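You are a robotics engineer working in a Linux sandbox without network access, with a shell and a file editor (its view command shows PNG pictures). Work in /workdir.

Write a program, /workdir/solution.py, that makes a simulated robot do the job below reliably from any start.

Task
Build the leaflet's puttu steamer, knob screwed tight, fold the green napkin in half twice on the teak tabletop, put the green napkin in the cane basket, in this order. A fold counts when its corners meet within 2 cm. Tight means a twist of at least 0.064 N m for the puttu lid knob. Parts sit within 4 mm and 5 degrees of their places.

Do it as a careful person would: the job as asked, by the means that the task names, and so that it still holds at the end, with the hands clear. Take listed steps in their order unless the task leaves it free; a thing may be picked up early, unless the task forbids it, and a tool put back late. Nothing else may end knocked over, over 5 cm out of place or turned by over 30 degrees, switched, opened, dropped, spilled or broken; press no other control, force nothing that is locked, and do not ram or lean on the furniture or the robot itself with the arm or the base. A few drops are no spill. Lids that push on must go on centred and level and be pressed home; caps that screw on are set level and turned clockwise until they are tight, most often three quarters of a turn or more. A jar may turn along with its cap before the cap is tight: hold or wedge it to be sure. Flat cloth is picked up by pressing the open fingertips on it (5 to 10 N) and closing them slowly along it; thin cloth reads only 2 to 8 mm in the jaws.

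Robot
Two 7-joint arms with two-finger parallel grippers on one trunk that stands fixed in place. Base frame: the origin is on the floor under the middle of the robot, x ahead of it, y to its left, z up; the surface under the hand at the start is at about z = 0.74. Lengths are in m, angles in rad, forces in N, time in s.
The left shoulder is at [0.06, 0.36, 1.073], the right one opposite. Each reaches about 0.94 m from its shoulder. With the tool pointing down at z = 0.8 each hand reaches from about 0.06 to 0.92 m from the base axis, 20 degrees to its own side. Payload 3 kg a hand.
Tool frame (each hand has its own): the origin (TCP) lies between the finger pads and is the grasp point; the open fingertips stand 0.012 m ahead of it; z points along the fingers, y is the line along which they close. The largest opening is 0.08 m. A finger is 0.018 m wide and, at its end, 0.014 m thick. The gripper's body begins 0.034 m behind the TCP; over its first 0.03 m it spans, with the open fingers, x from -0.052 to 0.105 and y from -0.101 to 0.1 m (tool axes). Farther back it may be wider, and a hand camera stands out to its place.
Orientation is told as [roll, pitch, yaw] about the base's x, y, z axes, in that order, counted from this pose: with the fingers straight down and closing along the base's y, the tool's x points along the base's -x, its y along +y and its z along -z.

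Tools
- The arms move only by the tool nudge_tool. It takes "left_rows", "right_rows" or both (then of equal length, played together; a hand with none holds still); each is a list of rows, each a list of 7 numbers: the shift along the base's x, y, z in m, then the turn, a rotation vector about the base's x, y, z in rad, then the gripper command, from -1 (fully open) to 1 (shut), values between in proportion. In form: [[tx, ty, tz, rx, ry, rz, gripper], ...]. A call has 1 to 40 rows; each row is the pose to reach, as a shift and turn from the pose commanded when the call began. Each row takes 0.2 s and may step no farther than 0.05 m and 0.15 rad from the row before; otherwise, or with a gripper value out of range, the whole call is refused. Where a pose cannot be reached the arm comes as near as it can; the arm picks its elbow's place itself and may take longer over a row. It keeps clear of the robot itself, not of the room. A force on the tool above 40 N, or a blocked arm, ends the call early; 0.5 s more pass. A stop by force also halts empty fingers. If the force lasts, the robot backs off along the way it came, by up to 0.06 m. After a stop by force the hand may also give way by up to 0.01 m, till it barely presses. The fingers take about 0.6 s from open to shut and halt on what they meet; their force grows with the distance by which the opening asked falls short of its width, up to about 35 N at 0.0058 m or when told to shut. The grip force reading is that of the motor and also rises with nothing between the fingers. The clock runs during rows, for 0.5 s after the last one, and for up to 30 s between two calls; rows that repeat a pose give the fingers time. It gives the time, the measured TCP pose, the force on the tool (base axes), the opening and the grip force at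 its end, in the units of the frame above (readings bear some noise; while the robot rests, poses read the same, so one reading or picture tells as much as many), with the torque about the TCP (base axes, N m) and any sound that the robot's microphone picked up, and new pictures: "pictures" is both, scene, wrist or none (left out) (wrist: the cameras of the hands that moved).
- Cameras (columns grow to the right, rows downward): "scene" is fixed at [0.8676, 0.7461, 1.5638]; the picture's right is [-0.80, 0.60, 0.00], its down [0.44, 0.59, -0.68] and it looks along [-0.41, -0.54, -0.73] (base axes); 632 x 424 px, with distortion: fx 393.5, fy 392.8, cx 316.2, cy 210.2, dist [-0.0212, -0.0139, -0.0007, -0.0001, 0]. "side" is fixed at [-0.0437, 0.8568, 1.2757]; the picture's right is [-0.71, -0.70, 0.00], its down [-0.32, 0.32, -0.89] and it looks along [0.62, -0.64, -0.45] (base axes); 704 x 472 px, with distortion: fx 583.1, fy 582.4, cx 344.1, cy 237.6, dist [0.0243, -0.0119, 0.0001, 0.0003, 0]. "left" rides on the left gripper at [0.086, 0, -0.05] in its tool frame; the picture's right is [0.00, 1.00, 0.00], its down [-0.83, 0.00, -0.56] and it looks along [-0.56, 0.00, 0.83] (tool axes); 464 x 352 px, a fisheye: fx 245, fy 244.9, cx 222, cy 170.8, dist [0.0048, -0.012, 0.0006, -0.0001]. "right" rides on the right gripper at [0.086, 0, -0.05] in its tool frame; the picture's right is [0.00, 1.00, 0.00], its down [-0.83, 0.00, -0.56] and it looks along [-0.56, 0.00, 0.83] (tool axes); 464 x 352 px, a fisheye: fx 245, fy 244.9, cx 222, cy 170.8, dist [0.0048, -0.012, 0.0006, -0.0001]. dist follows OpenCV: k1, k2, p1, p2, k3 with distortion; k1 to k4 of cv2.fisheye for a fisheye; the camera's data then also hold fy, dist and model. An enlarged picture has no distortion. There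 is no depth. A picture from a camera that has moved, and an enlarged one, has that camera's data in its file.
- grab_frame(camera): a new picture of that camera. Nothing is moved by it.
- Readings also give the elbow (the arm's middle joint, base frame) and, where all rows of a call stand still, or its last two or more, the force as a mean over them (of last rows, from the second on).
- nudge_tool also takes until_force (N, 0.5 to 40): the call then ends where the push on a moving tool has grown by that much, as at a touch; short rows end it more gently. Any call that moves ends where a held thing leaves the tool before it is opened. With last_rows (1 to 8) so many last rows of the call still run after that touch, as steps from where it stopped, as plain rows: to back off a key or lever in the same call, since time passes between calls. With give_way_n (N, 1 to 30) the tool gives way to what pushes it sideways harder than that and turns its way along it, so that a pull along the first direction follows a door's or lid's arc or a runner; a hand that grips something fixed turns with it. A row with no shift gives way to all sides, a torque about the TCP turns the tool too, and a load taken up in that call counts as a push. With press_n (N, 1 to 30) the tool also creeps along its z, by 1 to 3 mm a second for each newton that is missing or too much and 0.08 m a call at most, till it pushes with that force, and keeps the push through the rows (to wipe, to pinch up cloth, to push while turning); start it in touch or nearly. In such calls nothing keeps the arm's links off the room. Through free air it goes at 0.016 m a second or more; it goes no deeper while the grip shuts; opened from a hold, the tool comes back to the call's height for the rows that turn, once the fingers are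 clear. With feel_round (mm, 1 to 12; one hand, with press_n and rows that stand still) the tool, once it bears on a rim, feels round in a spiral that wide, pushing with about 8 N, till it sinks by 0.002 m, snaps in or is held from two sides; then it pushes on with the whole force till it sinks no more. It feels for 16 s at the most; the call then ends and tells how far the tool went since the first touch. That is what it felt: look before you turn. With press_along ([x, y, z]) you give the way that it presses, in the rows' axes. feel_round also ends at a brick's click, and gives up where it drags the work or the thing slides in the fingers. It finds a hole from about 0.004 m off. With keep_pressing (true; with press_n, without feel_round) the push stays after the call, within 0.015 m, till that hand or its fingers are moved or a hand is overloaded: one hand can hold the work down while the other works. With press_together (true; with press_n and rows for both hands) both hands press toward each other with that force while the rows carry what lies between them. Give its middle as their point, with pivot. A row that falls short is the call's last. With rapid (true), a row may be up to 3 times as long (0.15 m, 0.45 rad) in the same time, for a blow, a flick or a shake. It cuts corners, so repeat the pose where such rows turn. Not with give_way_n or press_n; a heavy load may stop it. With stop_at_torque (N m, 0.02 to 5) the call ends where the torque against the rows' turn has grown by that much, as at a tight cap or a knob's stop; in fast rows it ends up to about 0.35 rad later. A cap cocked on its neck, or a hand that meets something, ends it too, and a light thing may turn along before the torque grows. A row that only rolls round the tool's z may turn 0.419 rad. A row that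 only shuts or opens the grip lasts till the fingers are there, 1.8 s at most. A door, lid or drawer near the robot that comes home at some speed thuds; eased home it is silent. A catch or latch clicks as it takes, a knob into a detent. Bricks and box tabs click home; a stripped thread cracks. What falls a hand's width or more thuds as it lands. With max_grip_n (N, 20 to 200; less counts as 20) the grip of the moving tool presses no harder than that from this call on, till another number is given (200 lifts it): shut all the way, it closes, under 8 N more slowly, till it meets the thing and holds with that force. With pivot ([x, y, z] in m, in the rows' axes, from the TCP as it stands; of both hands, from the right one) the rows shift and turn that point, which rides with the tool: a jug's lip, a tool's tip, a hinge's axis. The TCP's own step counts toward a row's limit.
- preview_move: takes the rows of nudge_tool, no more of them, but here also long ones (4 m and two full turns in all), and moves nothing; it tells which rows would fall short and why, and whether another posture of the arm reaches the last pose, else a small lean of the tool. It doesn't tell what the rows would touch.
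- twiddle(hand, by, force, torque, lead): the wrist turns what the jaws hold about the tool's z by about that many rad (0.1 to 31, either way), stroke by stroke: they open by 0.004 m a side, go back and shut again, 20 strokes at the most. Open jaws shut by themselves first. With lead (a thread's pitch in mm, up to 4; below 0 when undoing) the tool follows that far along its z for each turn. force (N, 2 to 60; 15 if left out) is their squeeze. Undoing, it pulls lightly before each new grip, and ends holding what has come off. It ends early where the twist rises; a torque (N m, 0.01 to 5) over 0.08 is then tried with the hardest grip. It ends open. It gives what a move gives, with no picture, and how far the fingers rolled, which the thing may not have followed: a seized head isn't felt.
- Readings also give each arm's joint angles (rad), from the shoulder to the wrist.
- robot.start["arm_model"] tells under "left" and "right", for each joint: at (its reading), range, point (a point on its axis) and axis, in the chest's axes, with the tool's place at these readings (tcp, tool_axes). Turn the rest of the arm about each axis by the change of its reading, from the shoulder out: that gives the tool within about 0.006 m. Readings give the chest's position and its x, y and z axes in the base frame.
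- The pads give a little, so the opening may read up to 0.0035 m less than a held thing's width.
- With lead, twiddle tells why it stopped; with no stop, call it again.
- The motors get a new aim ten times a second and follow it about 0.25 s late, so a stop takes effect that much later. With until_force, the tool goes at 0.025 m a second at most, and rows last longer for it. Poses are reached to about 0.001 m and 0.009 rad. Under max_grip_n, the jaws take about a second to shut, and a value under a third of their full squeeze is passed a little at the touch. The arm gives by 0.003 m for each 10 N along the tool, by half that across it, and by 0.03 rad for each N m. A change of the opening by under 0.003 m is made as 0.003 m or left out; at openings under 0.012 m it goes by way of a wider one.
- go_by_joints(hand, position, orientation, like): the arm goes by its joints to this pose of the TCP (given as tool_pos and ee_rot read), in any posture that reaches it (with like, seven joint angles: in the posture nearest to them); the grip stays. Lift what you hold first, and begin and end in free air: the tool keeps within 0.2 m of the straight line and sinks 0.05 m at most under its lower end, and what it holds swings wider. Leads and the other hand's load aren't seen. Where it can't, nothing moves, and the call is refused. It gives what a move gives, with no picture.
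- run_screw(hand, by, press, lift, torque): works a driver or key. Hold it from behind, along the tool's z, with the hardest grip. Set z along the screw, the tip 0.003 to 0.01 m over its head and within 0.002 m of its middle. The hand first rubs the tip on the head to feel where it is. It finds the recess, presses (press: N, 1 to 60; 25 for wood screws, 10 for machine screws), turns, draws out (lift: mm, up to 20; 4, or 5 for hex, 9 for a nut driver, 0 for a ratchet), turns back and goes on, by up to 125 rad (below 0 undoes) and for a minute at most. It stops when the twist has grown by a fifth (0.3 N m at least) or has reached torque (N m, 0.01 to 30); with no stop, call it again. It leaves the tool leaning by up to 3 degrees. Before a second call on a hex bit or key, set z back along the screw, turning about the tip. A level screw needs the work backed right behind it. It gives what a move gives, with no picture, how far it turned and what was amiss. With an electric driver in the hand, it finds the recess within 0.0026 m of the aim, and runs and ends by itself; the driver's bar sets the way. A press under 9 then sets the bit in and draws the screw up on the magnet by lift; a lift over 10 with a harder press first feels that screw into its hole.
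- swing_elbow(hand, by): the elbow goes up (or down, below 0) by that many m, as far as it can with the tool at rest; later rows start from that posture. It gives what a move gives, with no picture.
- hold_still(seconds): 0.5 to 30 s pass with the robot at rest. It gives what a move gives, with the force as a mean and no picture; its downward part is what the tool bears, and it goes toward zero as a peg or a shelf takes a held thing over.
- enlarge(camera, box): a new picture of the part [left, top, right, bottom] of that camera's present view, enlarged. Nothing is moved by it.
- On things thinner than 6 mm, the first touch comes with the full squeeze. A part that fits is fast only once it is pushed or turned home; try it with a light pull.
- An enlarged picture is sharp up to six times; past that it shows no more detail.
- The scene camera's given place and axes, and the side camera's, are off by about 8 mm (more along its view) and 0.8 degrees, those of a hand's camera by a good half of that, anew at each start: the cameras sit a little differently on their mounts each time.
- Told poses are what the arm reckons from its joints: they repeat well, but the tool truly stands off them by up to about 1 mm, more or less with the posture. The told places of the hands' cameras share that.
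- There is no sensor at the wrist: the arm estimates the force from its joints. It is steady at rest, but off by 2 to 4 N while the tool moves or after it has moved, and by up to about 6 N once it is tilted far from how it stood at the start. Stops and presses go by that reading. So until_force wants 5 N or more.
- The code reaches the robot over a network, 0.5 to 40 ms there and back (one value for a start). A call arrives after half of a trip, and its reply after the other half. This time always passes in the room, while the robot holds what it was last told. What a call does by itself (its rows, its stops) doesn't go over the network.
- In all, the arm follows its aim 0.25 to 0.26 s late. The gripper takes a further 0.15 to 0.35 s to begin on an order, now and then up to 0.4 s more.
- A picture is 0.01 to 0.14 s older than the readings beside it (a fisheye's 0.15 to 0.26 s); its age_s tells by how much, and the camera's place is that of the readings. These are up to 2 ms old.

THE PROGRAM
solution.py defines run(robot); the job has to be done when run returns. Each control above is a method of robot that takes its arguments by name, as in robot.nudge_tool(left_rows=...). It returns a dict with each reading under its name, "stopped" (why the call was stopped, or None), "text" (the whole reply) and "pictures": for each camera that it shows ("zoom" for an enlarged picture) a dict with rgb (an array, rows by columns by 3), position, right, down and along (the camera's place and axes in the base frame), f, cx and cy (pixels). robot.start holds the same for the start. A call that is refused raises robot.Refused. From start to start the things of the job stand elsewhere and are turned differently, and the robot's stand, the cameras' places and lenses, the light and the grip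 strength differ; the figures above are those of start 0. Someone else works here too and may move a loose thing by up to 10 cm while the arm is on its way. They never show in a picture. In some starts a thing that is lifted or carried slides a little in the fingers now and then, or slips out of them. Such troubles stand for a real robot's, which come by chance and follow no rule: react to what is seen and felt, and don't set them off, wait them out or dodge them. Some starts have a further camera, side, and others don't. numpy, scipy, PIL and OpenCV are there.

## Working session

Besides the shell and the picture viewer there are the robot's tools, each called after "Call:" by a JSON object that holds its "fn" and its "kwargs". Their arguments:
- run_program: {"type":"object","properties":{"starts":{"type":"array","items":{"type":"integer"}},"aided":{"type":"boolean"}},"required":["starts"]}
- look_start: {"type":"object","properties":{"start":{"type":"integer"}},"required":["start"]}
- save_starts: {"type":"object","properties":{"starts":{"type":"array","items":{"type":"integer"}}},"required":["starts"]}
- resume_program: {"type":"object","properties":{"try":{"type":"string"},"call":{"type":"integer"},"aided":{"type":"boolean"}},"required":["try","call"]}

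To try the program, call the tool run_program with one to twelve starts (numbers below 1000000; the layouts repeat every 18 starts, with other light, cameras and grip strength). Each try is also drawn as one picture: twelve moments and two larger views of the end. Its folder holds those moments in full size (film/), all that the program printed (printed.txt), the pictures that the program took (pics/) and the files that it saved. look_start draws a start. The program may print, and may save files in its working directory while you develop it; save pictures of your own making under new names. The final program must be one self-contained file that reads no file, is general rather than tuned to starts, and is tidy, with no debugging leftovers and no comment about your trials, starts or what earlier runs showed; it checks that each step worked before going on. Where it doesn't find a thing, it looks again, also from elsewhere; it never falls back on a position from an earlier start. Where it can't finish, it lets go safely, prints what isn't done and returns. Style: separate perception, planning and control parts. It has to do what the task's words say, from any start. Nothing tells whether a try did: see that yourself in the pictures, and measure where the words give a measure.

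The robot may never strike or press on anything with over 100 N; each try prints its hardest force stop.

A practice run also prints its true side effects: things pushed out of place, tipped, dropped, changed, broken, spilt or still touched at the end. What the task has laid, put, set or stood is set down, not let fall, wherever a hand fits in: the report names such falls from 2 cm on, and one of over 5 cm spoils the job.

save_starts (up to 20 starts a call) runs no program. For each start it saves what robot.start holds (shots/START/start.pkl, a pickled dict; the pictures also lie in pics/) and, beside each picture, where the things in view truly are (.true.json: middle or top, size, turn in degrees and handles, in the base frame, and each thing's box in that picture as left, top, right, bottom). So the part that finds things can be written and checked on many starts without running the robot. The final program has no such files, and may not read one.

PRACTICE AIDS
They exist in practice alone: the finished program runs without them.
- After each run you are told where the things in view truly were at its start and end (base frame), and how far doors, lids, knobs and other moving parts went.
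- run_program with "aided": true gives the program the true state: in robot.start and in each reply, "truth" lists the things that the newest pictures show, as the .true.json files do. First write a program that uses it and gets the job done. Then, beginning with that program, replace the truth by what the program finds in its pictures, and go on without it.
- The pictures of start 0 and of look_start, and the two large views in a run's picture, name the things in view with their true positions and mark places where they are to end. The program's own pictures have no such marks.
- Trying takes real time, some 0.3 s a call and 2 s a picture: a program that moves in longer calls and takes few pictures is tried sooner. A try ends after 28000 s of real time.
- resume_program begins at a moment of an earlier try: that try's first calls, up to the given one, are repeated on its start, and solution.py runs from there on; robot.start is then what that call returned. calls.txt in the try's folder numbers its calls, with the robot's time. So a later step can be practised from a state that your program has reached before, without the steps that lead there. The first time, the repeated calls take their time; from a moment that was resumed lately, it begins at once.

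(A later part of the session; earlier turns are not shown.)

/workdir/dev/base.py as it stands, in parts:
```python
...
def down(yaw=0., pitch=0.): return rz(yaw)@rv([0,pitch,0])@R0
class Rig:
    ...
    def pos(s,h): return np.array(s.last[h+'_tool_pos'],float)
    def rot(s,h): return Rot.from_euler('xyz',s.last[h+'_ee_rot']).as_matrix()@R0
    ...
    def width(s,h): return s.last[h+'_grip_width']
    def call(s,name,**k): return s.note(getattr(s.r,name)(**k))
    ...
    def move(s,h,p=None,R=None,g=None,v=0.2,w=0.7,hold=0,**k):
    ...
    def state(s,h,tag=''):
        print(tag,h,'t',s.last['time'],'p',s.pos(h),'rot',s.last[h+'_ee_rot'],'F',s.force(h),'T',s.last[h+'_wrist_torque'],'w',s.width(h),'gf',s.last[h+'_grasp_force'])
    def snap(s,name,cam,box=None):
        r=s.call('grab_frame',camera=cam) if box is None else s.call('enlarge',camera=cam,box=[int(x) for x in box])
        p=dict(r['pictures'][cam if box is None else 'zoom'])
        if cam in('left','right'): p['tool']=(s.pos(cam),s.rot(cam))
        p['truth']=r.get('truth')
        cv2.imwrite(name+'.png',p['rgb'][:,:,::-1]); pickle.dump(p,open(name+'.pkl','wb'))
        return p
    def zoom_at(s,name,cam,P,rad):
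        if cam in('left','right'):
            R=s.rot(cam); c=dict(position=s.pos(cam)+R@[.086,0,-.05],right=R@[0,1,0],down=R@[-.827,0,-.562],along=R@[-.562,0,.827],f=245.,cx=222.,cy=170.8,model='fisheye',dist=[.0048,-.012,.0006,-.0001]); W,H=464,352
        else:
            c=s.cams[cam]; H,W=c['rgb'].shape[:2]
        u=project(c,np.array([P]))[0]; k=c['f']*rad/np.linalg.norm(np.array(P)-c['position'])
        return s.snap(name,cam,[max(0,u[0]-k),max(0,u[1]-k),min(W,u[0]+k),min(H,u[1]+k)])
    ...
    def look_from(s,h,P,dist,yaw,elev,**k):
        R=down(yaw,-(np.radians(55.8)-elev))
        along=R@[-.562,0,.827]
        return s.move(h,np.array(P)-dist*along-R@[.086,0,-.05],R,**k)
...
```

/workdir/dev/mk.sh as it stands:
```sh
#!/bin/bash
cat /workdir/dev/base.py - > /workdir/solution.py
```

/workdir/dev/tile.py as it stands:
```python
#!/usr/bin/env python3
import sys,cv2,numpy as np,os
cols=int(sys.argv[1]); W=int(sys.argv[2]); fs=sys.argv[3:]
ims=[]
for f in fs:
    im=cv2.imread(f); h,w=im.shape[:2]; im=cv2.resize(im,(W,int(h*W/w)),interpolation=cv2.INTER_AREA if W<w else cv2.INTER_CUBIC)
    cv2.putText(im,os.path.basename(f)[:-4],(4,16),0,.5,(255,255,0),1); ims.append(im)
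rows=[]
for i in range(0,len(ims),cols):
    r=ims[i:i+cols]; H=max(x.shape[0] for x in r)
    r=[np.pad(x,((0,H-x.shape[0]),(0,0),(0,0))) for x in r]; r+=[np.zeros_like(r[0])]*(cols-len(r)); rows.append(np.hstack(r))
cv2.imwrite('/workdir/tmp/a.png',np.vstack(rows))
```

Call:
{"fn": "run_program", "kwargs": {"starts": [4], "aided": true}}

```text
start 4: the program ran to its end; ended at 122 s after 82 calls; force stops 0; side effects: none; picture: runs/004_start4/film.png
truly, at the start (base frame, m): puttu pot middle [0.436, 0.377, 0.799], turned -89.0 degrees; steam nozzle middle [0.293, 0.362, 0.772], turned -133.0 degrees; sieve disc middle [0.595, 0.319, 0.764], turned 137.0 degrees; puttu cup lid middle [0.579, 0.486, 0.77], turned -108.0 degrees; puttu cup middle [0.362, 0.573, 0.781], turned 54.0 degrees; puttu lid knob middle [0.3, 0.446, 0.759], turned 91.0 degrees; green napkin middle [0.431, 0.057, 0.762], its own corners [[0.456, 0.057, 0.741], [0.423, 0.158, 0.741], [0.382, 0.112, 0.771], [0.447, -0.089, 0.741]], 23% lying open; teak tabletop top [0.635, 0.103, 0.74], turned -90.0 degrees; cane basket top [0.417, -0.27, 0.745], turned -77.0 degrees; yellow prep board middle [0.435, 0.437, 0.745], turned -89.0 degrees; puttu steamer leaflet middle [0.785, 0.503, 0.873], turned -97.0 degrees
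truly, at the end (base frame, m): puttu pot middle [0.436, 0.377, 0.799], turned -89.0 degrees; steam nozzle middle [0.293, 0.362, 0.772], turned -133.0 degrees; sieve disc middle [0.595, 0.319, 0.764], turned 138.0 degrees; puttu cup lid middle [0.579, 0.487, 0.77], turned -108.0 degrees; puttu cup middle [0.362, 0.573, 0.781], turned 54.0 degrees; puttu lid knob middle [0.3, 0.446, 0.759], turned 90.0 degrees; green napkin middle [0.431, 0.057, 0.762], its own corners [[0.456, 0.057, 0.741], [0.423, 0.158, 0.741], [0.382, 0.112, 0.771], [0.447, -0.089, 0.741]], 23% lying open; teak tabletop top [0.635, 0.103, 0.74], turned -90.0 degrees; cane basket top [0.417, -0.27, 0.745], turned -77.0 degrees; yellow prep board middle [0.435, 0.437, 0.745], turned -89.0 degrees; puttu steamer leaflet middle [0.785, 0.503, 0.873], turned -97.0 degrees
-1. ] T [0.03, -0.05, -0.11] w 0.0122 gf 42.4
STOP stopped in row 1 (left hand): the force on the tool changed by as much as was asked; the commanded pose now lies on the row's line, as far along as the tool got
sieve left t 39.2 p [0.5953 0.3179 0.7722] rot [-0.002, -0.003, 0.002] F [ 0.6 -0.8  1.9] T [0.07, 0.0, -0.02] w 0.0122 gf 43.0
lid left t 46.7 p [0.5789 0.4861 0.787 ] rot [0.007, 0.003, 0.005] F [-1.  -0.7  1.2] T [0.1, -0.15, 0.04] w 0.04 gf 0.0
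lid left t 48.6 p [0.5789 0.4861 0.7871] rot [0.005, 0.003, 0.005] F [-1.2 -0.2  1.4] T [0.07, -0.18, 0.09] w 0.0144 gf 42.7
lid left t 52.3 p [0.4998 0.2203 1.    ] rot [-0.002, -0.002, -0.004] F [-0.3 -0.7 -1. ] T [0.01, -0.02, 0.05] w 0.0144 gf 42.5
STOP stopped in row 1 (left hand): the force on the tool changed by as much as was asked; the commanded pose now lies on the row's line, as far along as the tool got
lid left t 61.4 p [0.5792 0.4869 0.7867] rot [0.002, -0.004, 0.0] F [-1.  -0.8  2.7] T [0.26, -0.11, 0.06] w 0.0144 gf 43.5
STOP stopped in row 3 (left hand): the force on the tool changed by as much as was asked; the commanded pose now lies on the row's line, as far along as the tool got
knob left t 72.8 p [0.2999 0.4458 0.7774] rot [0.005, -0.002, 0.0] F [0.2 0.3 2.4] T [0.11, -0.11, 0.1] w 0.0404 gf 0.0
knob left t 74.6 p [0.2998 0.4458 0.7774] rot [0.003, -0.002, 0.0] F [ 0.4 -0.2  1.5] T [0.14, -0.04, 0.08] w 0.0219 gf 42.8
knob left t 77.9 p [0.4997 0.2198 1.0009] rot [-0.002, 0.002, 0.003] F [-1.8 -1.2  0.3] T [0.07, -0.22, -0.03] w 0.0219 gf 42.9
STOP stopped in row 3 (left hand): the force on the tool changed by as much as was asked; the commanded pose now lies on the row's line, as far along as the tool got
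knob left t 88.7 p [0.2998 0.4461 0.7771] rot [0.007, 0.0, -0.005] F [-1.1 -0.9  2.8] T [0.0, -0.05, -0.04] w 0.0219 gf 43.1
cup left t 96.0 p [0.3866 0.6074 0.7999] rot [-0.004, 0.002, 0.946] F [-0.5  0.8  1.1] T [-0.07, -0.1, 0.01] w 0.0399 gf 0.0
cup left t 97.9 p [0.3868 0.6069 0.7999] rot [-0.002, 0.002, 0.942] F [-0.6  1.3  1.6] T [-0.06, -0.13, 0.09] w 0.0135 gf 42.8
cup left t 102.4 p [0.5011 0.2192 1.0003] rot [-0.002, 0.0, 0.0] F [-0.9  1.4  0.2] T [-0.04, -0.23, 0.03] w 0.0135 gf 42.9
STOP stopped in row 1 (left hand): the force on the tool changed by as much as was asked; the commanded pose now lies on the row's line, as far along as the tool got
cup left t 112.5 p [0.3869 0.6073 0.7991] rot [0.0, -0.005, 0.941] F [-0.3 -2.   0.8] T [0.3, -0.14, 0.06] w 0.0135 gf 43.3
```

```bash
cd /workdir/runs/004_start4; head -8 printed.txt; ../../dev/tile.py 4 400 noz0.png noz1.png sieve0.png sieve1.png lid0.png lid1.png knob0.png knob1.png cup0.png cup1.png pot0.png pot1.png nozh.png lidh.png knobh.png cuph.png
```

```text
 right t 4.3 p [ 0.5005 -0.0204  1.0234] rot [-0.004, -0.974, 1.571] F [-0.7 -0.7 -0.4] T [0.0, -0.17, -0.12] w 0.08 gf 0.0
noz left t 10.0 p [0.3049 0.3663 0.9312] rot [-0.003, 0.009, 0.007] F [-0.8 -0.9  2.8] T [0.25, -0.17, 0.05] w 0.04 gf 0.0
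noz left t 11.7 p [0.3049 0.3663 0.9312] rot [-0.003, 0.009, 0.007] F [-0.7 -0.8  2.8] T [0.24, -0.15, 0.06] w 0.0 gf 33.7
noz left t 14.6 p [0.4995 0.2194 1.0003] rot [0.005, 0.009, -0.002] F [-2.4  0.6  2.2] T [-0.05, -0.25, 0.07] w 0.0 gf 33.4
noz left t 19.9 p [0.2957 0.3619 0.9555] rot [0.0, 0.01, 0.002] F [-0.2  0.2  2.6] T [0.02, -0.08, 0.02] w 0.0 gf 32.9
sieve left t 27.4 p [0.5955 0.3197 0.7719] rot [0.0, -0.002, 0.002] F [-0.6 -1.7  2.9] T [0.19, -0.09, -0.03] w 0.04 gf 0.0
sieve left t 29.2 p [0.5944 0.3194 0.7722] rot [0.0, -0.002, -0.007] F [-0.9 -1.8  2.6] T [0.32, -0.12, -0.03] w 0.0122 gf 42.8
sieve left t 32.1 p [0.5001 0.2199 0.9995] rot [0.0, 0.0, 0.004] F [-0.1  0.7 -1. ] T [0.03, -0.05, -0.11] w 0.0122 gf 42.4
```

View /workdir/tmp/a.png

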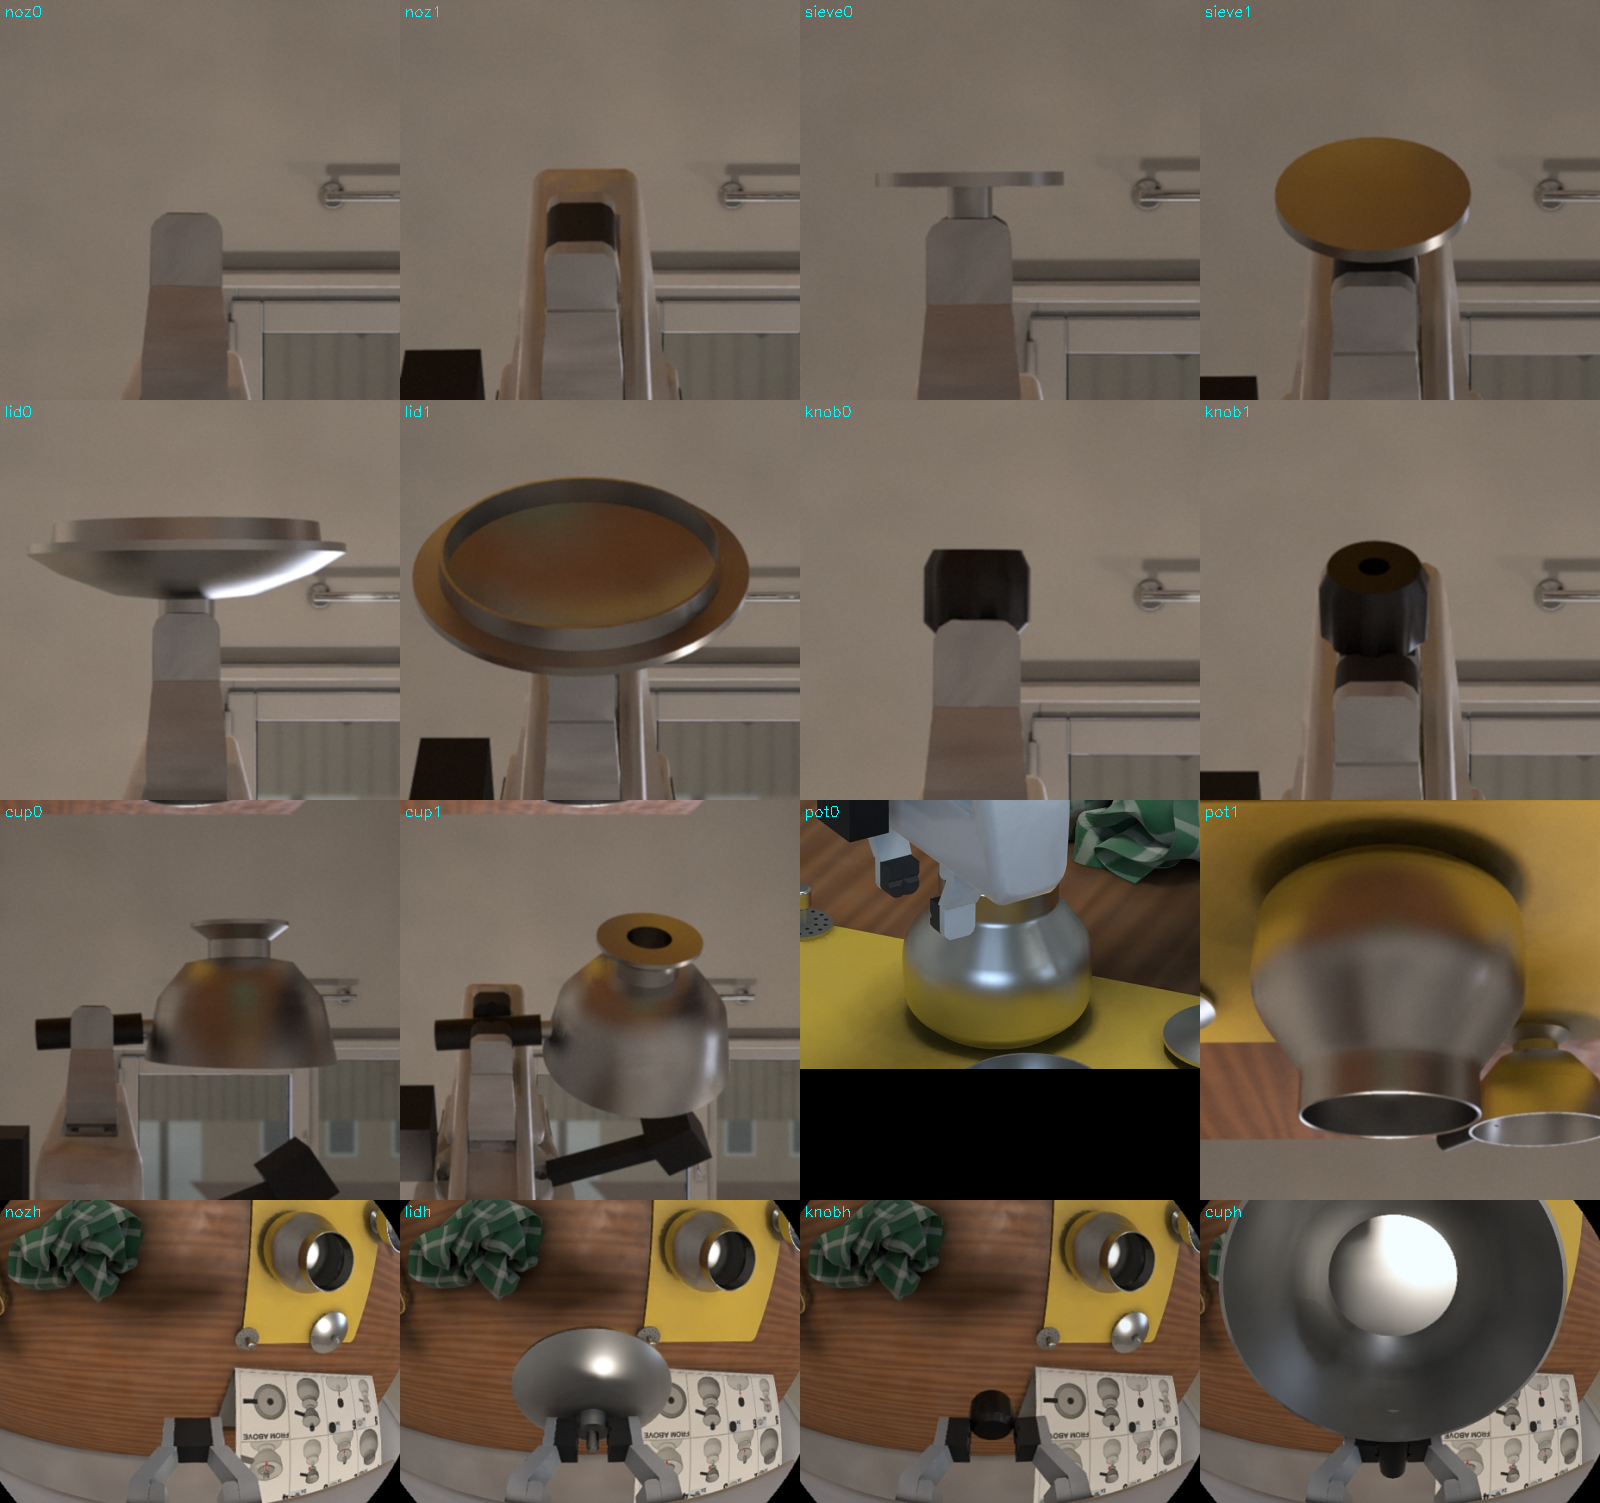

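```bash
cd /workdir; dev/mk.sh <<'EOF'
def run(robot):
    t0=time.time()
    g=Rig(robot); N=g.truth['green napkin']; C=np.array(N['centre'])
    g.move('left',[0.45,0.55,1.1],down())
    g.look_from('right',C,0.4,0,np.radians(85)); g.zoom_at('top0','right',C,.17)
    N=g.truth['green napkin']; c=np.array(N['own_corners'][3]); d=C-c; d[2]=0; d/=np.linalg.norm(d)
    P=c+0.02*d; P[2]=0.76
    yaw=np.arctan2(d[1],d[0])-np.pi/2
    print(N,yaw)
    g.move('right',P+[0,0,.1],down(yaw),g=-.25)
    g.move('right',P+[0,0,.005],down(yaw),v=.1); g.snap('pre','right')
    g.move('right',P+[0,0,-.015],down(yaw),until_force=6); g.state('right')
    ws=np.linspace(-.25,1,12)
    r=g.call('nudge_tool',right_rows=[[0,0,0,0,0,0,float(w)] for w in ws]+[[0,0,0,0,0,0,1]]*2,press_n=7); g.grip['right']=1; print(r['text']); g.snap('pinch','right')
    print('real',time.time()-t0)
    g.move('right',[C[0],C[1]-.05,1.25],down(0)); g.state('right'); g.call('hold_still',seconds=1)
    print('real',time.time()-t0)
    S=np.array([C[0],C[1]-.05,1.03])
    g.look_from('left',S,0.45,-np.pi/2,0.1); g.state('left')
    for i,yaw in enumerate([0,1.2,-1.2]):
        g.move('right',None,down(yaw))
        g.zoom_at(f'hang{i}','left',S,.28); print(g.truth['green napkin'])
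    g.zoom_at('side','side',S,.28)
    print('real',time.time()-t0)
EOF
```

```text
(no output)
```

Call:
{"fn": "run_program", "kwargs": {"starts": [4,3,9], "aided": true}}

```text
start 4: the program ran to its end; ended at 29 s after 20 calls; force stops 0; side effects: green napkin is still touched; picture: runs/005_start4/film.png
truly, at the start (base frame, m): puttu pot middle [0.436, 0.377, 0.799], turned -89.0 degrees; steam nozzle middle [0.293, 0.362, 0.772], turned -133.0 degrees; sieve disc middle [0.595, 0.319, 0.764], turned 137.0 degrees; puttu cup lid middle [0.579, 0.486, 0.77], turned -108.0 degrees; puttu cup middle [0.362, 0.573, 0.781], turned 54.0 degrees; puttu lid knob middle [0.3, 0.446, 0.759], turned 91.0 degrees; green napkin middle [0.431, 0.057, 0.762], its own corners [[0.456, 0.057, 0.741], [0.423, 0.158, 0.741], [0.382, 0.112, 0.771], [0.447, -0.089, 0.741]], 23% lying open; teak tabletop top [0.635, 0.103, 0.74], turned -90.0 degrees; cane basket top [0.417, -0.27, 0.745], turned -77.0 degrees; yellow prep board middle [0.435, 0.437, 0.745], turned -89.0 degrees; puttu steamer leaflet middle [0.785, 0.503, 0.873], turned -97.0 degrees
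truly, at the end (base frame, m): puttu pot middle [0.436, 0.377, 0.799], turned -89.0 degrees; steam nozzle middle [0.293, 0.362, 0.772], turned -133.0 degrees; sieve disc middle [0.595, 0.319, 0.764], turned 137.0 degrees; puttu cup lid middle [0.579, 0.486, 0.77], turned -108.0 degrees; puttu cup middle [0.362, 0.573, 0.781], turned 54.0 degrees; puttu lid knob middle [0.3, 0.446, 0.759], turned 91.0 degrees; green napkin middle [0.438, 0.0, 1.048], its own corners [[0.482, -0.057, 0.954], [0.386, -0.029, 0.821], [0.453, -0.004, 0.991], [0.437, -0.015, 1.212]], 12% lying open; teak tabletop top [0.635, 0.103, 0.74], turned -90.0 degrees; cane basket top [0.417, -0.27, 0.745], turned -77.0 degrees; yellow prep board middle [0.435, 0.437, 0.745], turned -89.0 degrees
.741], [0.382, 0.112, 0.771], [0.447, -0.089, 0.741]], 'lies_open': 0.23} 0.10915346290887795
STOP stopped in row 1 (right hand): the force on the tool changed by as much as was asked; the commanded pose now lies on the row's line, as far along as the tool got
 right t 8.2 p [ 0.4453 -0.0692  0.7537] rot [0.002, -0.002, 0.107] F [0.  0.1 1.9] T [-0.13, -0.2, 0.03] w 0.0499 gf 0.0
time: 13.7
left_tool_pos: [0.4499, 0.5502, 1.0997]
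left_ee_rot: [0.0, 0.0, -0.002]
left_wrist_force: [-1.3, 0.2, -0.2]
left_mean force: [-1.16, 0.02, -0.3]
left_wrist_torque: [0.03, -0.14, -0.04]
left_grip_width: 0.08
left_grasp_force: 0.0
left_joint angles: [-0.237, -0.375, -0.197, 2.382, -0.08, 1.129, -0.389]
left_elbow: [0.017, 0.3659, 1.397]
right_tool_pos: [0.4453, -0.0692, 0.7535]
right_ee_rot: [0.002, 0.0, 0.103]
right_wrist_force: [-0.2, -0.6, 6.9]
right_mean force: [0.49, -0.16, 6.86]
right_wrist_torque: [-0.1, -0.06, -0.07]
right_grip_width: 0.0021
right_grasp_force: 42.7
right_joint angles: [0.555, 0.492, 0.068, 2.405, -0.126, 0.248, 0.635]
right_elbow: [0.2452, -0.238, 1.3129]
right joints allow a turn about the tool's z of: [2.269, -5.061]
chest position: [-0.0002, 0.0001, 1.0732]
chest axes: [[1.0, 0.0, 0.0001], [0.0, 1.0, 0.0], [-0.0001, 0.0, 1.0]]
real 47.213218212127686
 right t 16.9 p [0.4304 0.0069 1.2477] rot [-0.003, 0.005, 0.007] F [ 1.3 -0.9 -0.3] T [-0.18, -0.21, -0.18] w 0.0021 gf 42.7
real 65.85634708404541
 left t 21.6 p [0.4309 0.3614 1.1091] rot [0.007, -0.876, -1.573] F [1.7 0.7 0. ] T [-0.06, 0.04, -0.19] w 0.08 gf 0.0
{'name': 'green napkin', 'centre': [0.436, 0.008, 1.048], 'corners': [[0.368, 0.063, 0.978], [0.384, -0.068, 0.882], [0.472, -0.039, 0.851], [0.491, 0.104, 0.962]], 'top_z': 1.257, 'own_corners': [[0.511, 0.039, 0.954], [0.442, -0.047, 0.821], [0.433, 0.035, 0.987], [0.455, 0.0, 1.213]], 'lies_open': 0.13}
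{'name': 'green napkin', 'centre': [0.431, 0.012, 1.05], 'corners': [[0.358, -0.041, 0.982], [0.475, -0.071, 0.892], [0.44, 0.078, 1.025], [0.372, 0.118, 0.965]], 'top_z': 1.258, 'own_corners': [[0.429, 0.081, 0.955], [0.478, -0.001, 0.82], [0.408, 0.011, 0.993], [0.448, 0.028, 1.214]], 'lies_open': 0.13}
{'name': 'green napkin', 'centre': [0.438, 0.0, 1.048], 'corners': [[0.359, 0.031, 0.88], [0.395, -0.055, 0.852], [0.533, -0.016, 0.958], [0.486, 0.063, 0.979]], 'top_z': 1.258, 'own_corners': [[0.478, -0.057, 0.954], [0.384, -0.028, 0.821], [0.457, -0.004, 0.991], [0.437, -0.015, 1.213]], 'lies_open': 0.13}
real 108.20575737953186

start 3: the program ran to its end; ended at 33 s after 20 calls; force stops 0; side effects: green napkin is still touched; picture: runs/005_start3/film.png
truly, at the start (base frame, m): puttu pot middle [0.482, 0.342, 0.799], turned -89.0 degrees; steam nozzle middle [0.348, 0.291, 0.772], turned -76.0 degrees; sieve disc middle [0.622, 0.361, 0.764], turned 5.0 degrees; puttu cup lid middle [0.543, 0.541, 0.768], turned 137.0 degrees; puttu cup middle [0.367, 0.497, 0.781], turned 173.0 degrees; puttu lid knob middle [0.387, 0.388, 0.759], turned 102.0 degrees; green napkin middle [0.569, 0.015, 0.762], its own corners [[0.592, 0.004, 0.741], [0.597, 0.109, 0.741], [0.552, 0.096, 0.742], [0.497, -0.102, 0.741]], 22% lying open; teak tabletop top [0.685, 0.053, 0.74], turned -90.0 degrees; cane basket top [0.53, -0.283, 0.745], turned -83.0 degrees; yellow prep board middle [0.481, 0.402, 0.745], turned -89.0 degrees; cane basket middle [0.53, -0.283, 0.757], turned -83.0 degrees
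truly, at the end (base frame, m): puttu pot middle [0.482, 0.342, 0.799], turned -89.0 degrees; steam nozzle middle [0.348, 0.291, 0.772], turned -76.0 degrees; sieve disc middle [0.622, 0.361, 0.764], turned 5.0 degrees; puttu cup lid middle [0.543, 0.541, 0.768], turned 137.0 degrees; puttu cup middle [0.367, 0.497, 0.781], turned 173.0 degrees; puttu lid knob middle [0.387, 0.388, 0.759], turned 102.0 degrees; green napkin middle [0.573, -0.039, 1.073], its own corners [[0.582, -0.113, 0.937], [0.633, -0.035, 0.864], [0.587, 0.021, 1.044], [0.578, -0.075, 1.207]], 9% lying open; teak tabletop top [0.685, 0.053, 0.74], turned -90.0 degrees; cane basket top [0.53, -0.283, 0.745], turned -83.0 degrees; yellow prep board middle [0.481, 0.402, 0.745], turned -89.0 degrees
52, 0.096, 0.742], [0.497, -0.102, 0.741]], 'lies_open': 0.22} -0.5516549825285466
STOP stopped in row 1 (right hand): the force on the tool changed by as much as was asked; the commanded pose now lies on the row's line, as far along as the tool got
 right t 8.2 p [ 0.5081 -0.0848  0.7544] rot [0.005, -0.002, -0.548] F [ 1.8 -1.   0.4] T [0.19, 0.12, 0.05] w 0.0499 gf 0.0
time: 17.0
left_tool_pos: [0.4497, 0.5497, 1.0999]
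left_ee_rot: [-0.002, 0.0, 0.002]
left_wrist_force: [-1.5, 3.4, 1.0]
left_mean force: [-1.34, 3.27, 0.96]
left_wrist_torque: [-0.43, -0.19, 0.01]
left_grip_width: 0.08
left_grasp_force: 0.1
left_joint angles: [-0.206, -0.377, -0.225, 2.381, -0.091, 1.131, -0.375]
left_elbow: [0.0149, 0.3699, 1.3959]
right_tool_pos: [0.5085, -0.0843, 0.7543]
right_ee_rot: [0.004, -0.002, -0.544]
right_wrist_force: [2.7, -0.6, 6.9]
right_mean force: [2.58, -0.98, 6.93]
right_wrist_torque: [0.3, 0.26, -0.1]
right_grip_width: 0.0037
right_grasp_force: 6.9
right_joint angles: [0.538, 0.555, 0.01, 2.26, -0.017, 0.323, 1.108]
right_elbow: [0.2631, -0.2381, 1.2983]
right joints allow a turn about the tool's z of: [1.745, -5.585]
chest position: [-0.0, 0.0001, 1.0731]
chest axes: [[1.0, 0.0, 0.0001], [0.0, 1.0, 0.0], [-0.0001, 0.0, 1.0]]
real 62.6827027797699
 right t 20.3 p [ 0.5683 -0.0359  1.247 ] rot [-0.007, 0.002, -0.002] F [ 0.4 -1.1  0.2] T [0.12, -0.07, -0.16] w 0.0034 gf 5.4
real 86.40260887145996
 left t 25.0 p [0.5688 0.3188 1.1095] rot [0.005, -0.869, -1.579] F [-0.4  2.4  1.2] T [-0.24, -0.32, -0.24] w 0.08 gf 0.1
{'name': 'green napkin', 'centre': [0.574, -0.031, 1.074], 'corners': [[0.499, -0.067, 1.041], [0.516, -0.099, 1.031], [0.655, -0.031, 0.942], [0.623, 0.016, 0.908]], 'top_z': 1.261, 'own_corners': [[0.655, -0.031, 0.942], [0.566, 0.026, 0.866], [0.523, -0.001, 1.043], [0.609, -0.041, 1.209]], 'lies_open': 0.1}
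{'name': 'green napkin', 'centre': [0.565, -0.03, 1.073], 'corners': [[0.537, 0.033, 0.908], [0.514, -0.07, 1.056], [0.606, -0.106, 1.027], [0.591, 0.039, 0.939]], 'top_z': 1.261, 'own_corners': [[0.591, 0.039, 0.939], [0.508, -0.017, 0.865], [0.512, -0.067, 1.043], [0.588, 0.0, 1.207]], 'lies_open': 0.1}
{'name': 'green napkin', 'centre': [0.573, -0.038, 1.073], 'corners': [[0.497, 0.015, 1.037], [0.58, -0.113, 0.937], [0.632, -0.035, 0.864], [0.587, 0.025, 1.059]], 'top_z': 1.261, 'own_corners': [[0.58, -0.113, 0.937], [0.632, -0.035, 0.864], [0.591, 0.024, 1.045], [0.578, -0.075, 1.207]], 'lies_open': 0.09}
real 134.5912868976593

start 9: the program ran to its end; ended at 27 s after 20 calls; force stops 0; side effects: green napkin is still touched; picture: runs/005_start9/film.png
truly, at the start (base frame, m): puttu pot middle [0.572, 0.367, 0.799], turned 49.0 degrees; steam nozzle middle [0.427, 0.366, 0.772], turned 94.0 degrees; sieve disc middle [0.71, 0.441, 0.764], turned 108.0 degrees; puttu cup lid middle [0.626, 0.566, 0.77], turned -162.0 degrees; puttu cup middle [0.486, 0.523, 0.781], turned -176.0 degrees; puttu lid knob middle [0.378, 0.434, 0.759], turned -135.0 degrees; green napkin middle [0.516, 0.071, 0.76], its own corners [[0.542, 0.069, 0.741], [0.518, 0.167, 0.741], [0.463, 0.123, 0.759], [0.549, -0.071, 0.741]], 21% lying open; teak tabletop top [0.735, 0.103, 0.74], turned -90.0 degrees; cane basket top [0.532, -0.24, 0.745], turned -88.0 degrees; cane basket middle [0.532, -0.24, 0.757], turned -88.0 degrees; yellow prep board middle [0.546, 0.455, 0.745], turned -86.0 degrees
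truly, at the end (base frame, m): puttu pot middle [0.572, 0.367, 0.799], turned 49.0 degrees; steam nozzle middle [0.427, 0.366, 0.772], turned 94.0 degrees; sieve disc middle [0.71, 0.441, 0.764], turned 108.0 degrees; puttu cup lid middle [0.626, 0.566, 0.77], turned -162.0 degrees; puttu cup middle [0.486, 0.523, 0.781], turned -176.0 degrees; puttu lid knob middle [0.378, 0.434, 0.759], turned -135.0 degrees; green napkin middle [0.514, 0.03, 1.053], its own corners [[0.584, -0.011, 0.957], [0.547, 0.055, 0.83], [0.534, 0.053, 0.984], [0.51, 0.002, 1.216]], 11% lying open; teak tabletop top [0.735, 0.103, 0.74], turned -90.0 degrees; cane basket top [0.532, -0.24, 0.745], turned -88.0 degrees; yellow prep board middle [0.546, 0.455, 0.745], turned -86.0 degrees
0.741], [0.518, 0.167, 0.741], [0.463, 0.123, 0.759], [0.549, -0.071, 0.741]], 'lies_open': 0.21} 0.22834126328316895
STOP stopped in row 1 (right hand): the force on the tool changed by as much as was asked; the commanded pose now lies on the row's line, as far along as the tool got
 right t 7.9 p [ 0.545 -0.051  0.754] rot [0.0, 0.002, 0.227] F [-0.9 -1.8  2.3] T [0.25, 0.0, 0.06] w 0.05 gf 0.2
time: 12.0
left_tool_pos: [0.45, 0.5496, 1.0998]
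left_ee_rot: [0.0, 0.0, 0.0]
left_wrist_force: [0.5, -0.2, 0.1]
left_mean force: [0.44, -0.09, 0.12]
left_wrist_torque: [0.07, 0.35, -0.04]
left_grip_width: 0.08
left_grasp_force: 0.1
left_joint angles: [-0.106, -0.387, -0.316, 2.381, -0.129, 1.134, -0.344]
left_elbow: [0.0108, 0.381, 1.395]
right_tool_pos: [0.5455, -0.0513, 0.7537]
right_ee_rot: [-0.005, -0.007, 0.23]
right_wrist_force: [1.4, -1.0, 6.5]
right_mean force: [-0.14, -2.01, 6.53]
right_wrist_torque: [0.2, 0.04, -0.11]
right_grip_width: 0.0021
right_grasp_force: 25.8
right_joint angles: [0.517, 0.641, 0.045, 2.082, -0.082, 0.417, 0.396]
right_elbow: [0.28, -0.2311, 1.277]
right joints allow a turn about the tool's z of: [2.443, -4.712]
chest position: [-0.0001, -0.0, 1.0731]
chest axes: [[1.0, 0.0, 0.0001], [0.0, 1.0, 0.0], [-0.0001, 0.0, 1.0]]
real 38.32774233818054
 right t 15.1 p [0.5149 0.0209 1.2466] rot [-0.004, 0.01, 0.003] F [-0.8 -2.9 -1.7] T [0.25, 0.08, -0.03] w 0.0021 gf 25.4
real 61.53900361061096
 left t 19.8 p [0.5165 0.3748 1.1097] rot [0.002, -0.876, -1.574] F [-1.5  3.  -1.5] T [-0.34, 0.05, -0.1] w 0.08 gf 0.1
{'name': 'green napkin', 'centre': [0.509, 0.021, 1.054], 'corners': [[0.42, 0.008, 0.986], [0.445, -0.05, 0.968], [0.603, -0.002, 0.985], [0.531, 0.078, 0.882]], 'top_z': 1.264, 'own_corners': [[0.591, -0.009, 0.961], [0.478, 0.072, 0.833], [0.477, 0.045, 0.983], [0.529, 0.016, 1.215]], 'lies_open': 0.11}
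{'name': 'green napkin', 'centre': [0.506, 0.018, 1.055], 'corners': [[0.456, -0.055, 0.984], [0.515, -0.083, 0.962], [0.551, 0.12, 0.963], [0.536, 0.122, 0.987]], 'top_z': 1.263, 'own_corners': [[0.551, 0.12, 0.963], [0.461, 0.018, 0.832], [0.472, 0.024, 0.987], [0.528, 0.031, 1.215]], 'lies_open': 0.1}
{'name': 'green napkin', 'centre': [0.513, 0.03, 1.053], 'corners': [[0.431, 0.08, 0.954], [0.484, -0.048, 0.944], [0.584, -0.01, 0.956], [0.492, 0.123, 0.984]], 'top_z': 1.263, 'own_corners': [[0.584, -0.01, 0.956], [0.545, 0.057, 0.829], [0.533, 0.055, 0.983], [0.51, 0.002, 1.215]], 'lies_open': 0.11}
real 102.60072088241577
```

```bash
cd /workdir/runs; ../dev/tile.py 5 320 005_start{4,3,9}/{top0,pinch,hang0,hang1,side}.png
```

```text
(no output)
```

View /workdir/tmp/a.png

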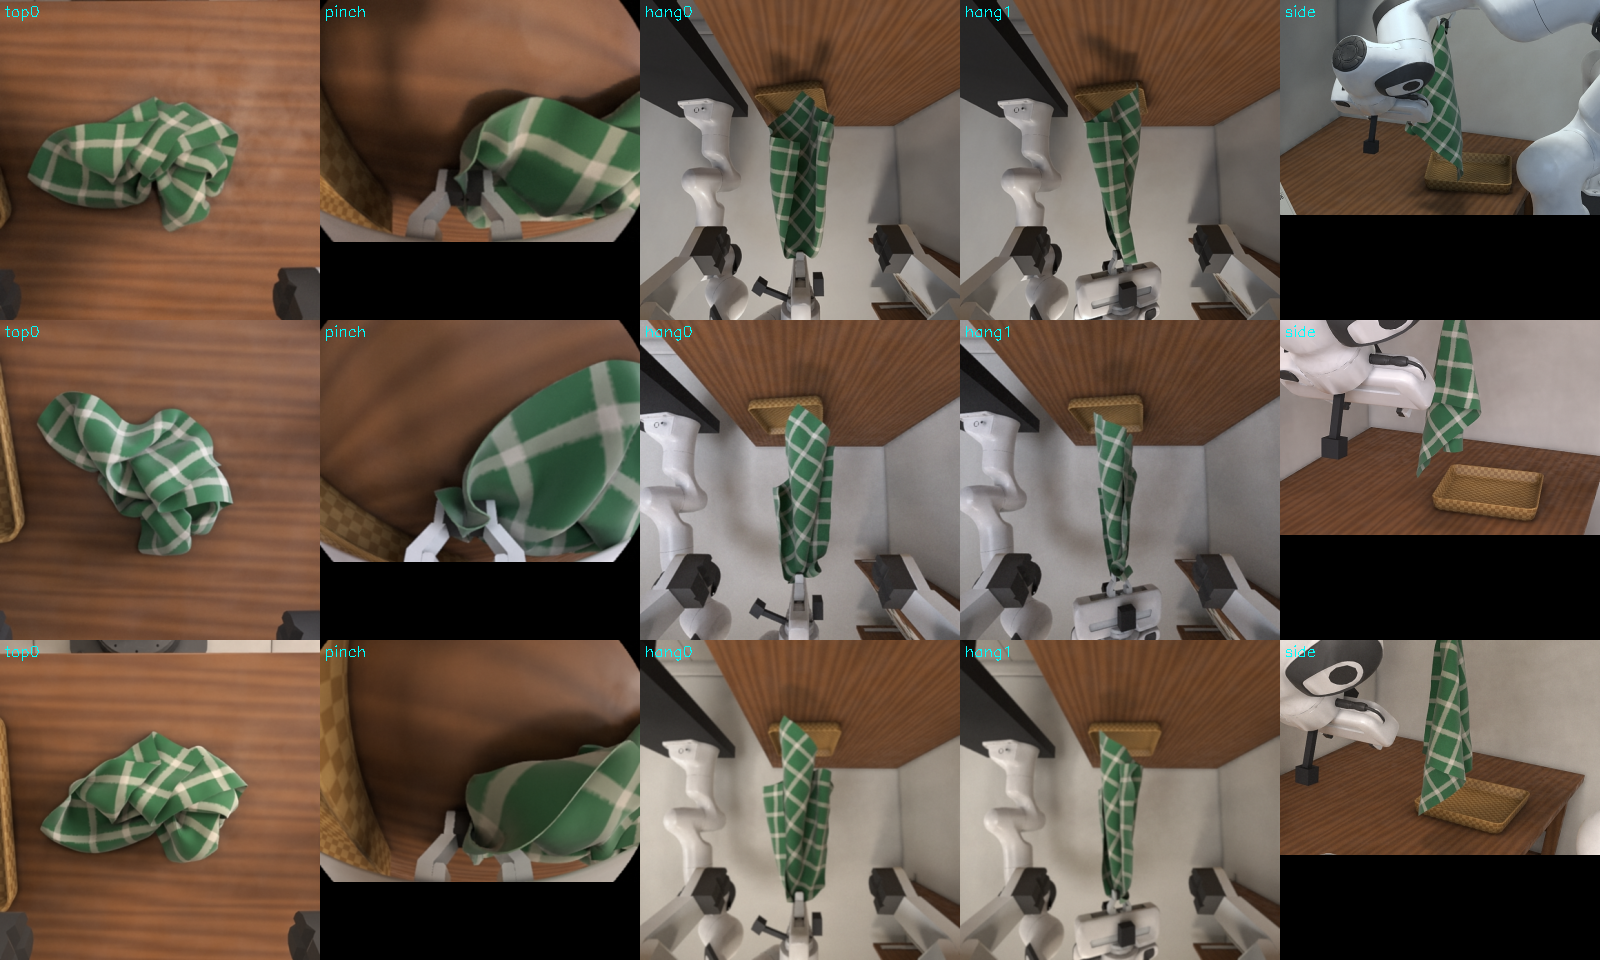

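```bash
cd /workdir; cat >> dev/base.py <<'EOF'
import builtins
_log=open('log.txt','w')
def print(*a): builtins.print(*a,file=_log,flush=True)
def curve(g,h,pts,R=None,v=.2,**k):
    p0=g.pos(h); P=np.vstack([p0,pts]); s=np.r_[0,np.cumsum(np.linalg.norm(np.diff(P,axis=0),axis=1))]
    t=np.zeros(3) if R is None else Rot.from_matrix(R@g.rot(h).T).as_rotvec()
    n=min(40,max(1,int(np.ceil(s[-1]/(v*.2))),int(np.ceil(np.linalg.norm(t)/.14))))
    rows=[[float(x) for x in [*(np.array([np.interp(s[-1]*i/n,s,P[:,j]) for j in range(3)])-p0),*(t*i/n),g.grip[h]]] for i in range(1,n+1)]
    r=g.call('nudge_tool',**{h+'_rows':rows},**k)
    if r['stopped']: print('STOP',r['stopped'])
    return r
def pinch(g,h,P,yaw,w=.035,z0=.775,R=None):
    P=np.array([P[0],P[1],z0]); R=down(yaw) if R is None else R
    g.move(h,P+[0,0,.06],R,g=1-2*w/.08)
    g.move(h,[P[0],P[1],.757],R,v=.12)
    ws=np.linspace(g.grip[h],1,8)
    g.move(h,[P[0],P[1],.745],R,until_force=5)
    g.call('nudge_tool',**{h+'_rows':[[0,0,0,0,0,0,float(w)] for w in ws]+[[0,0,0,0,0,0,1]]*2},press_n=7); g.grip[h]=1
    g.state(h,'pinch')
EOF
dev/mk.sh <<'EOF'
def run(robot):
    t0=time.time()
    g=Rig(robot); N=g.truth['green napkin']; C=np.array(N['centre'])
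    B=np.array(g.truth['cane basketT']['top']); pot=np.array(g.truth['puttu pot']['centre'])
    Y=(B[1]+.125+pot[1]-.06)/2; X0=g.truth['teak tabletopT']['top'][0]-.39
    g.move('left',[0.45,0.55,1.1],down())
    c=np.array(N['own_corners'][3]); d=C-c; d[2]=0; d/=np.linalg.norm(d)
    yaw=np.arctan2(d[1],d[0])-np.pi/2
    pinch(g,'right',c+0.02*d,yaw+np.pi/2*(1 if yaw<0 else -1)*0)
    # second: lay, release, take the far corner
    def lay(yaw,tag):
        xf=X0+.52
        g.move('right',[xf-.05,Y,1.24],down(yaw))
        g.call('hold_still',seconds=1)
        curve(g,'right',[[xf-.05,Y,1.17],[xf-.25,Y,.93],[xf-.42,Y,.79],[xf-.47,Y,.775]],v=.15)
        g.look_from('left',[xf-.2,Y,.74],.45,-np.pi/2,np.radians(70))
        p=g.zoom_at(tag,'left',[xf-.22,Y,.74],.27); print(tag,g.truth['green napkin'],g.pos('right'),g.width('right'),time.time()-t0)
        g.move('left',[0.45,0.55,1.1],down(-1))
    for i,yaw in enumerate([np.pi/2,0,-np.pi/2]):
        lay(yaw,f'a{i}')
EOF
```

```text
(no output)
```

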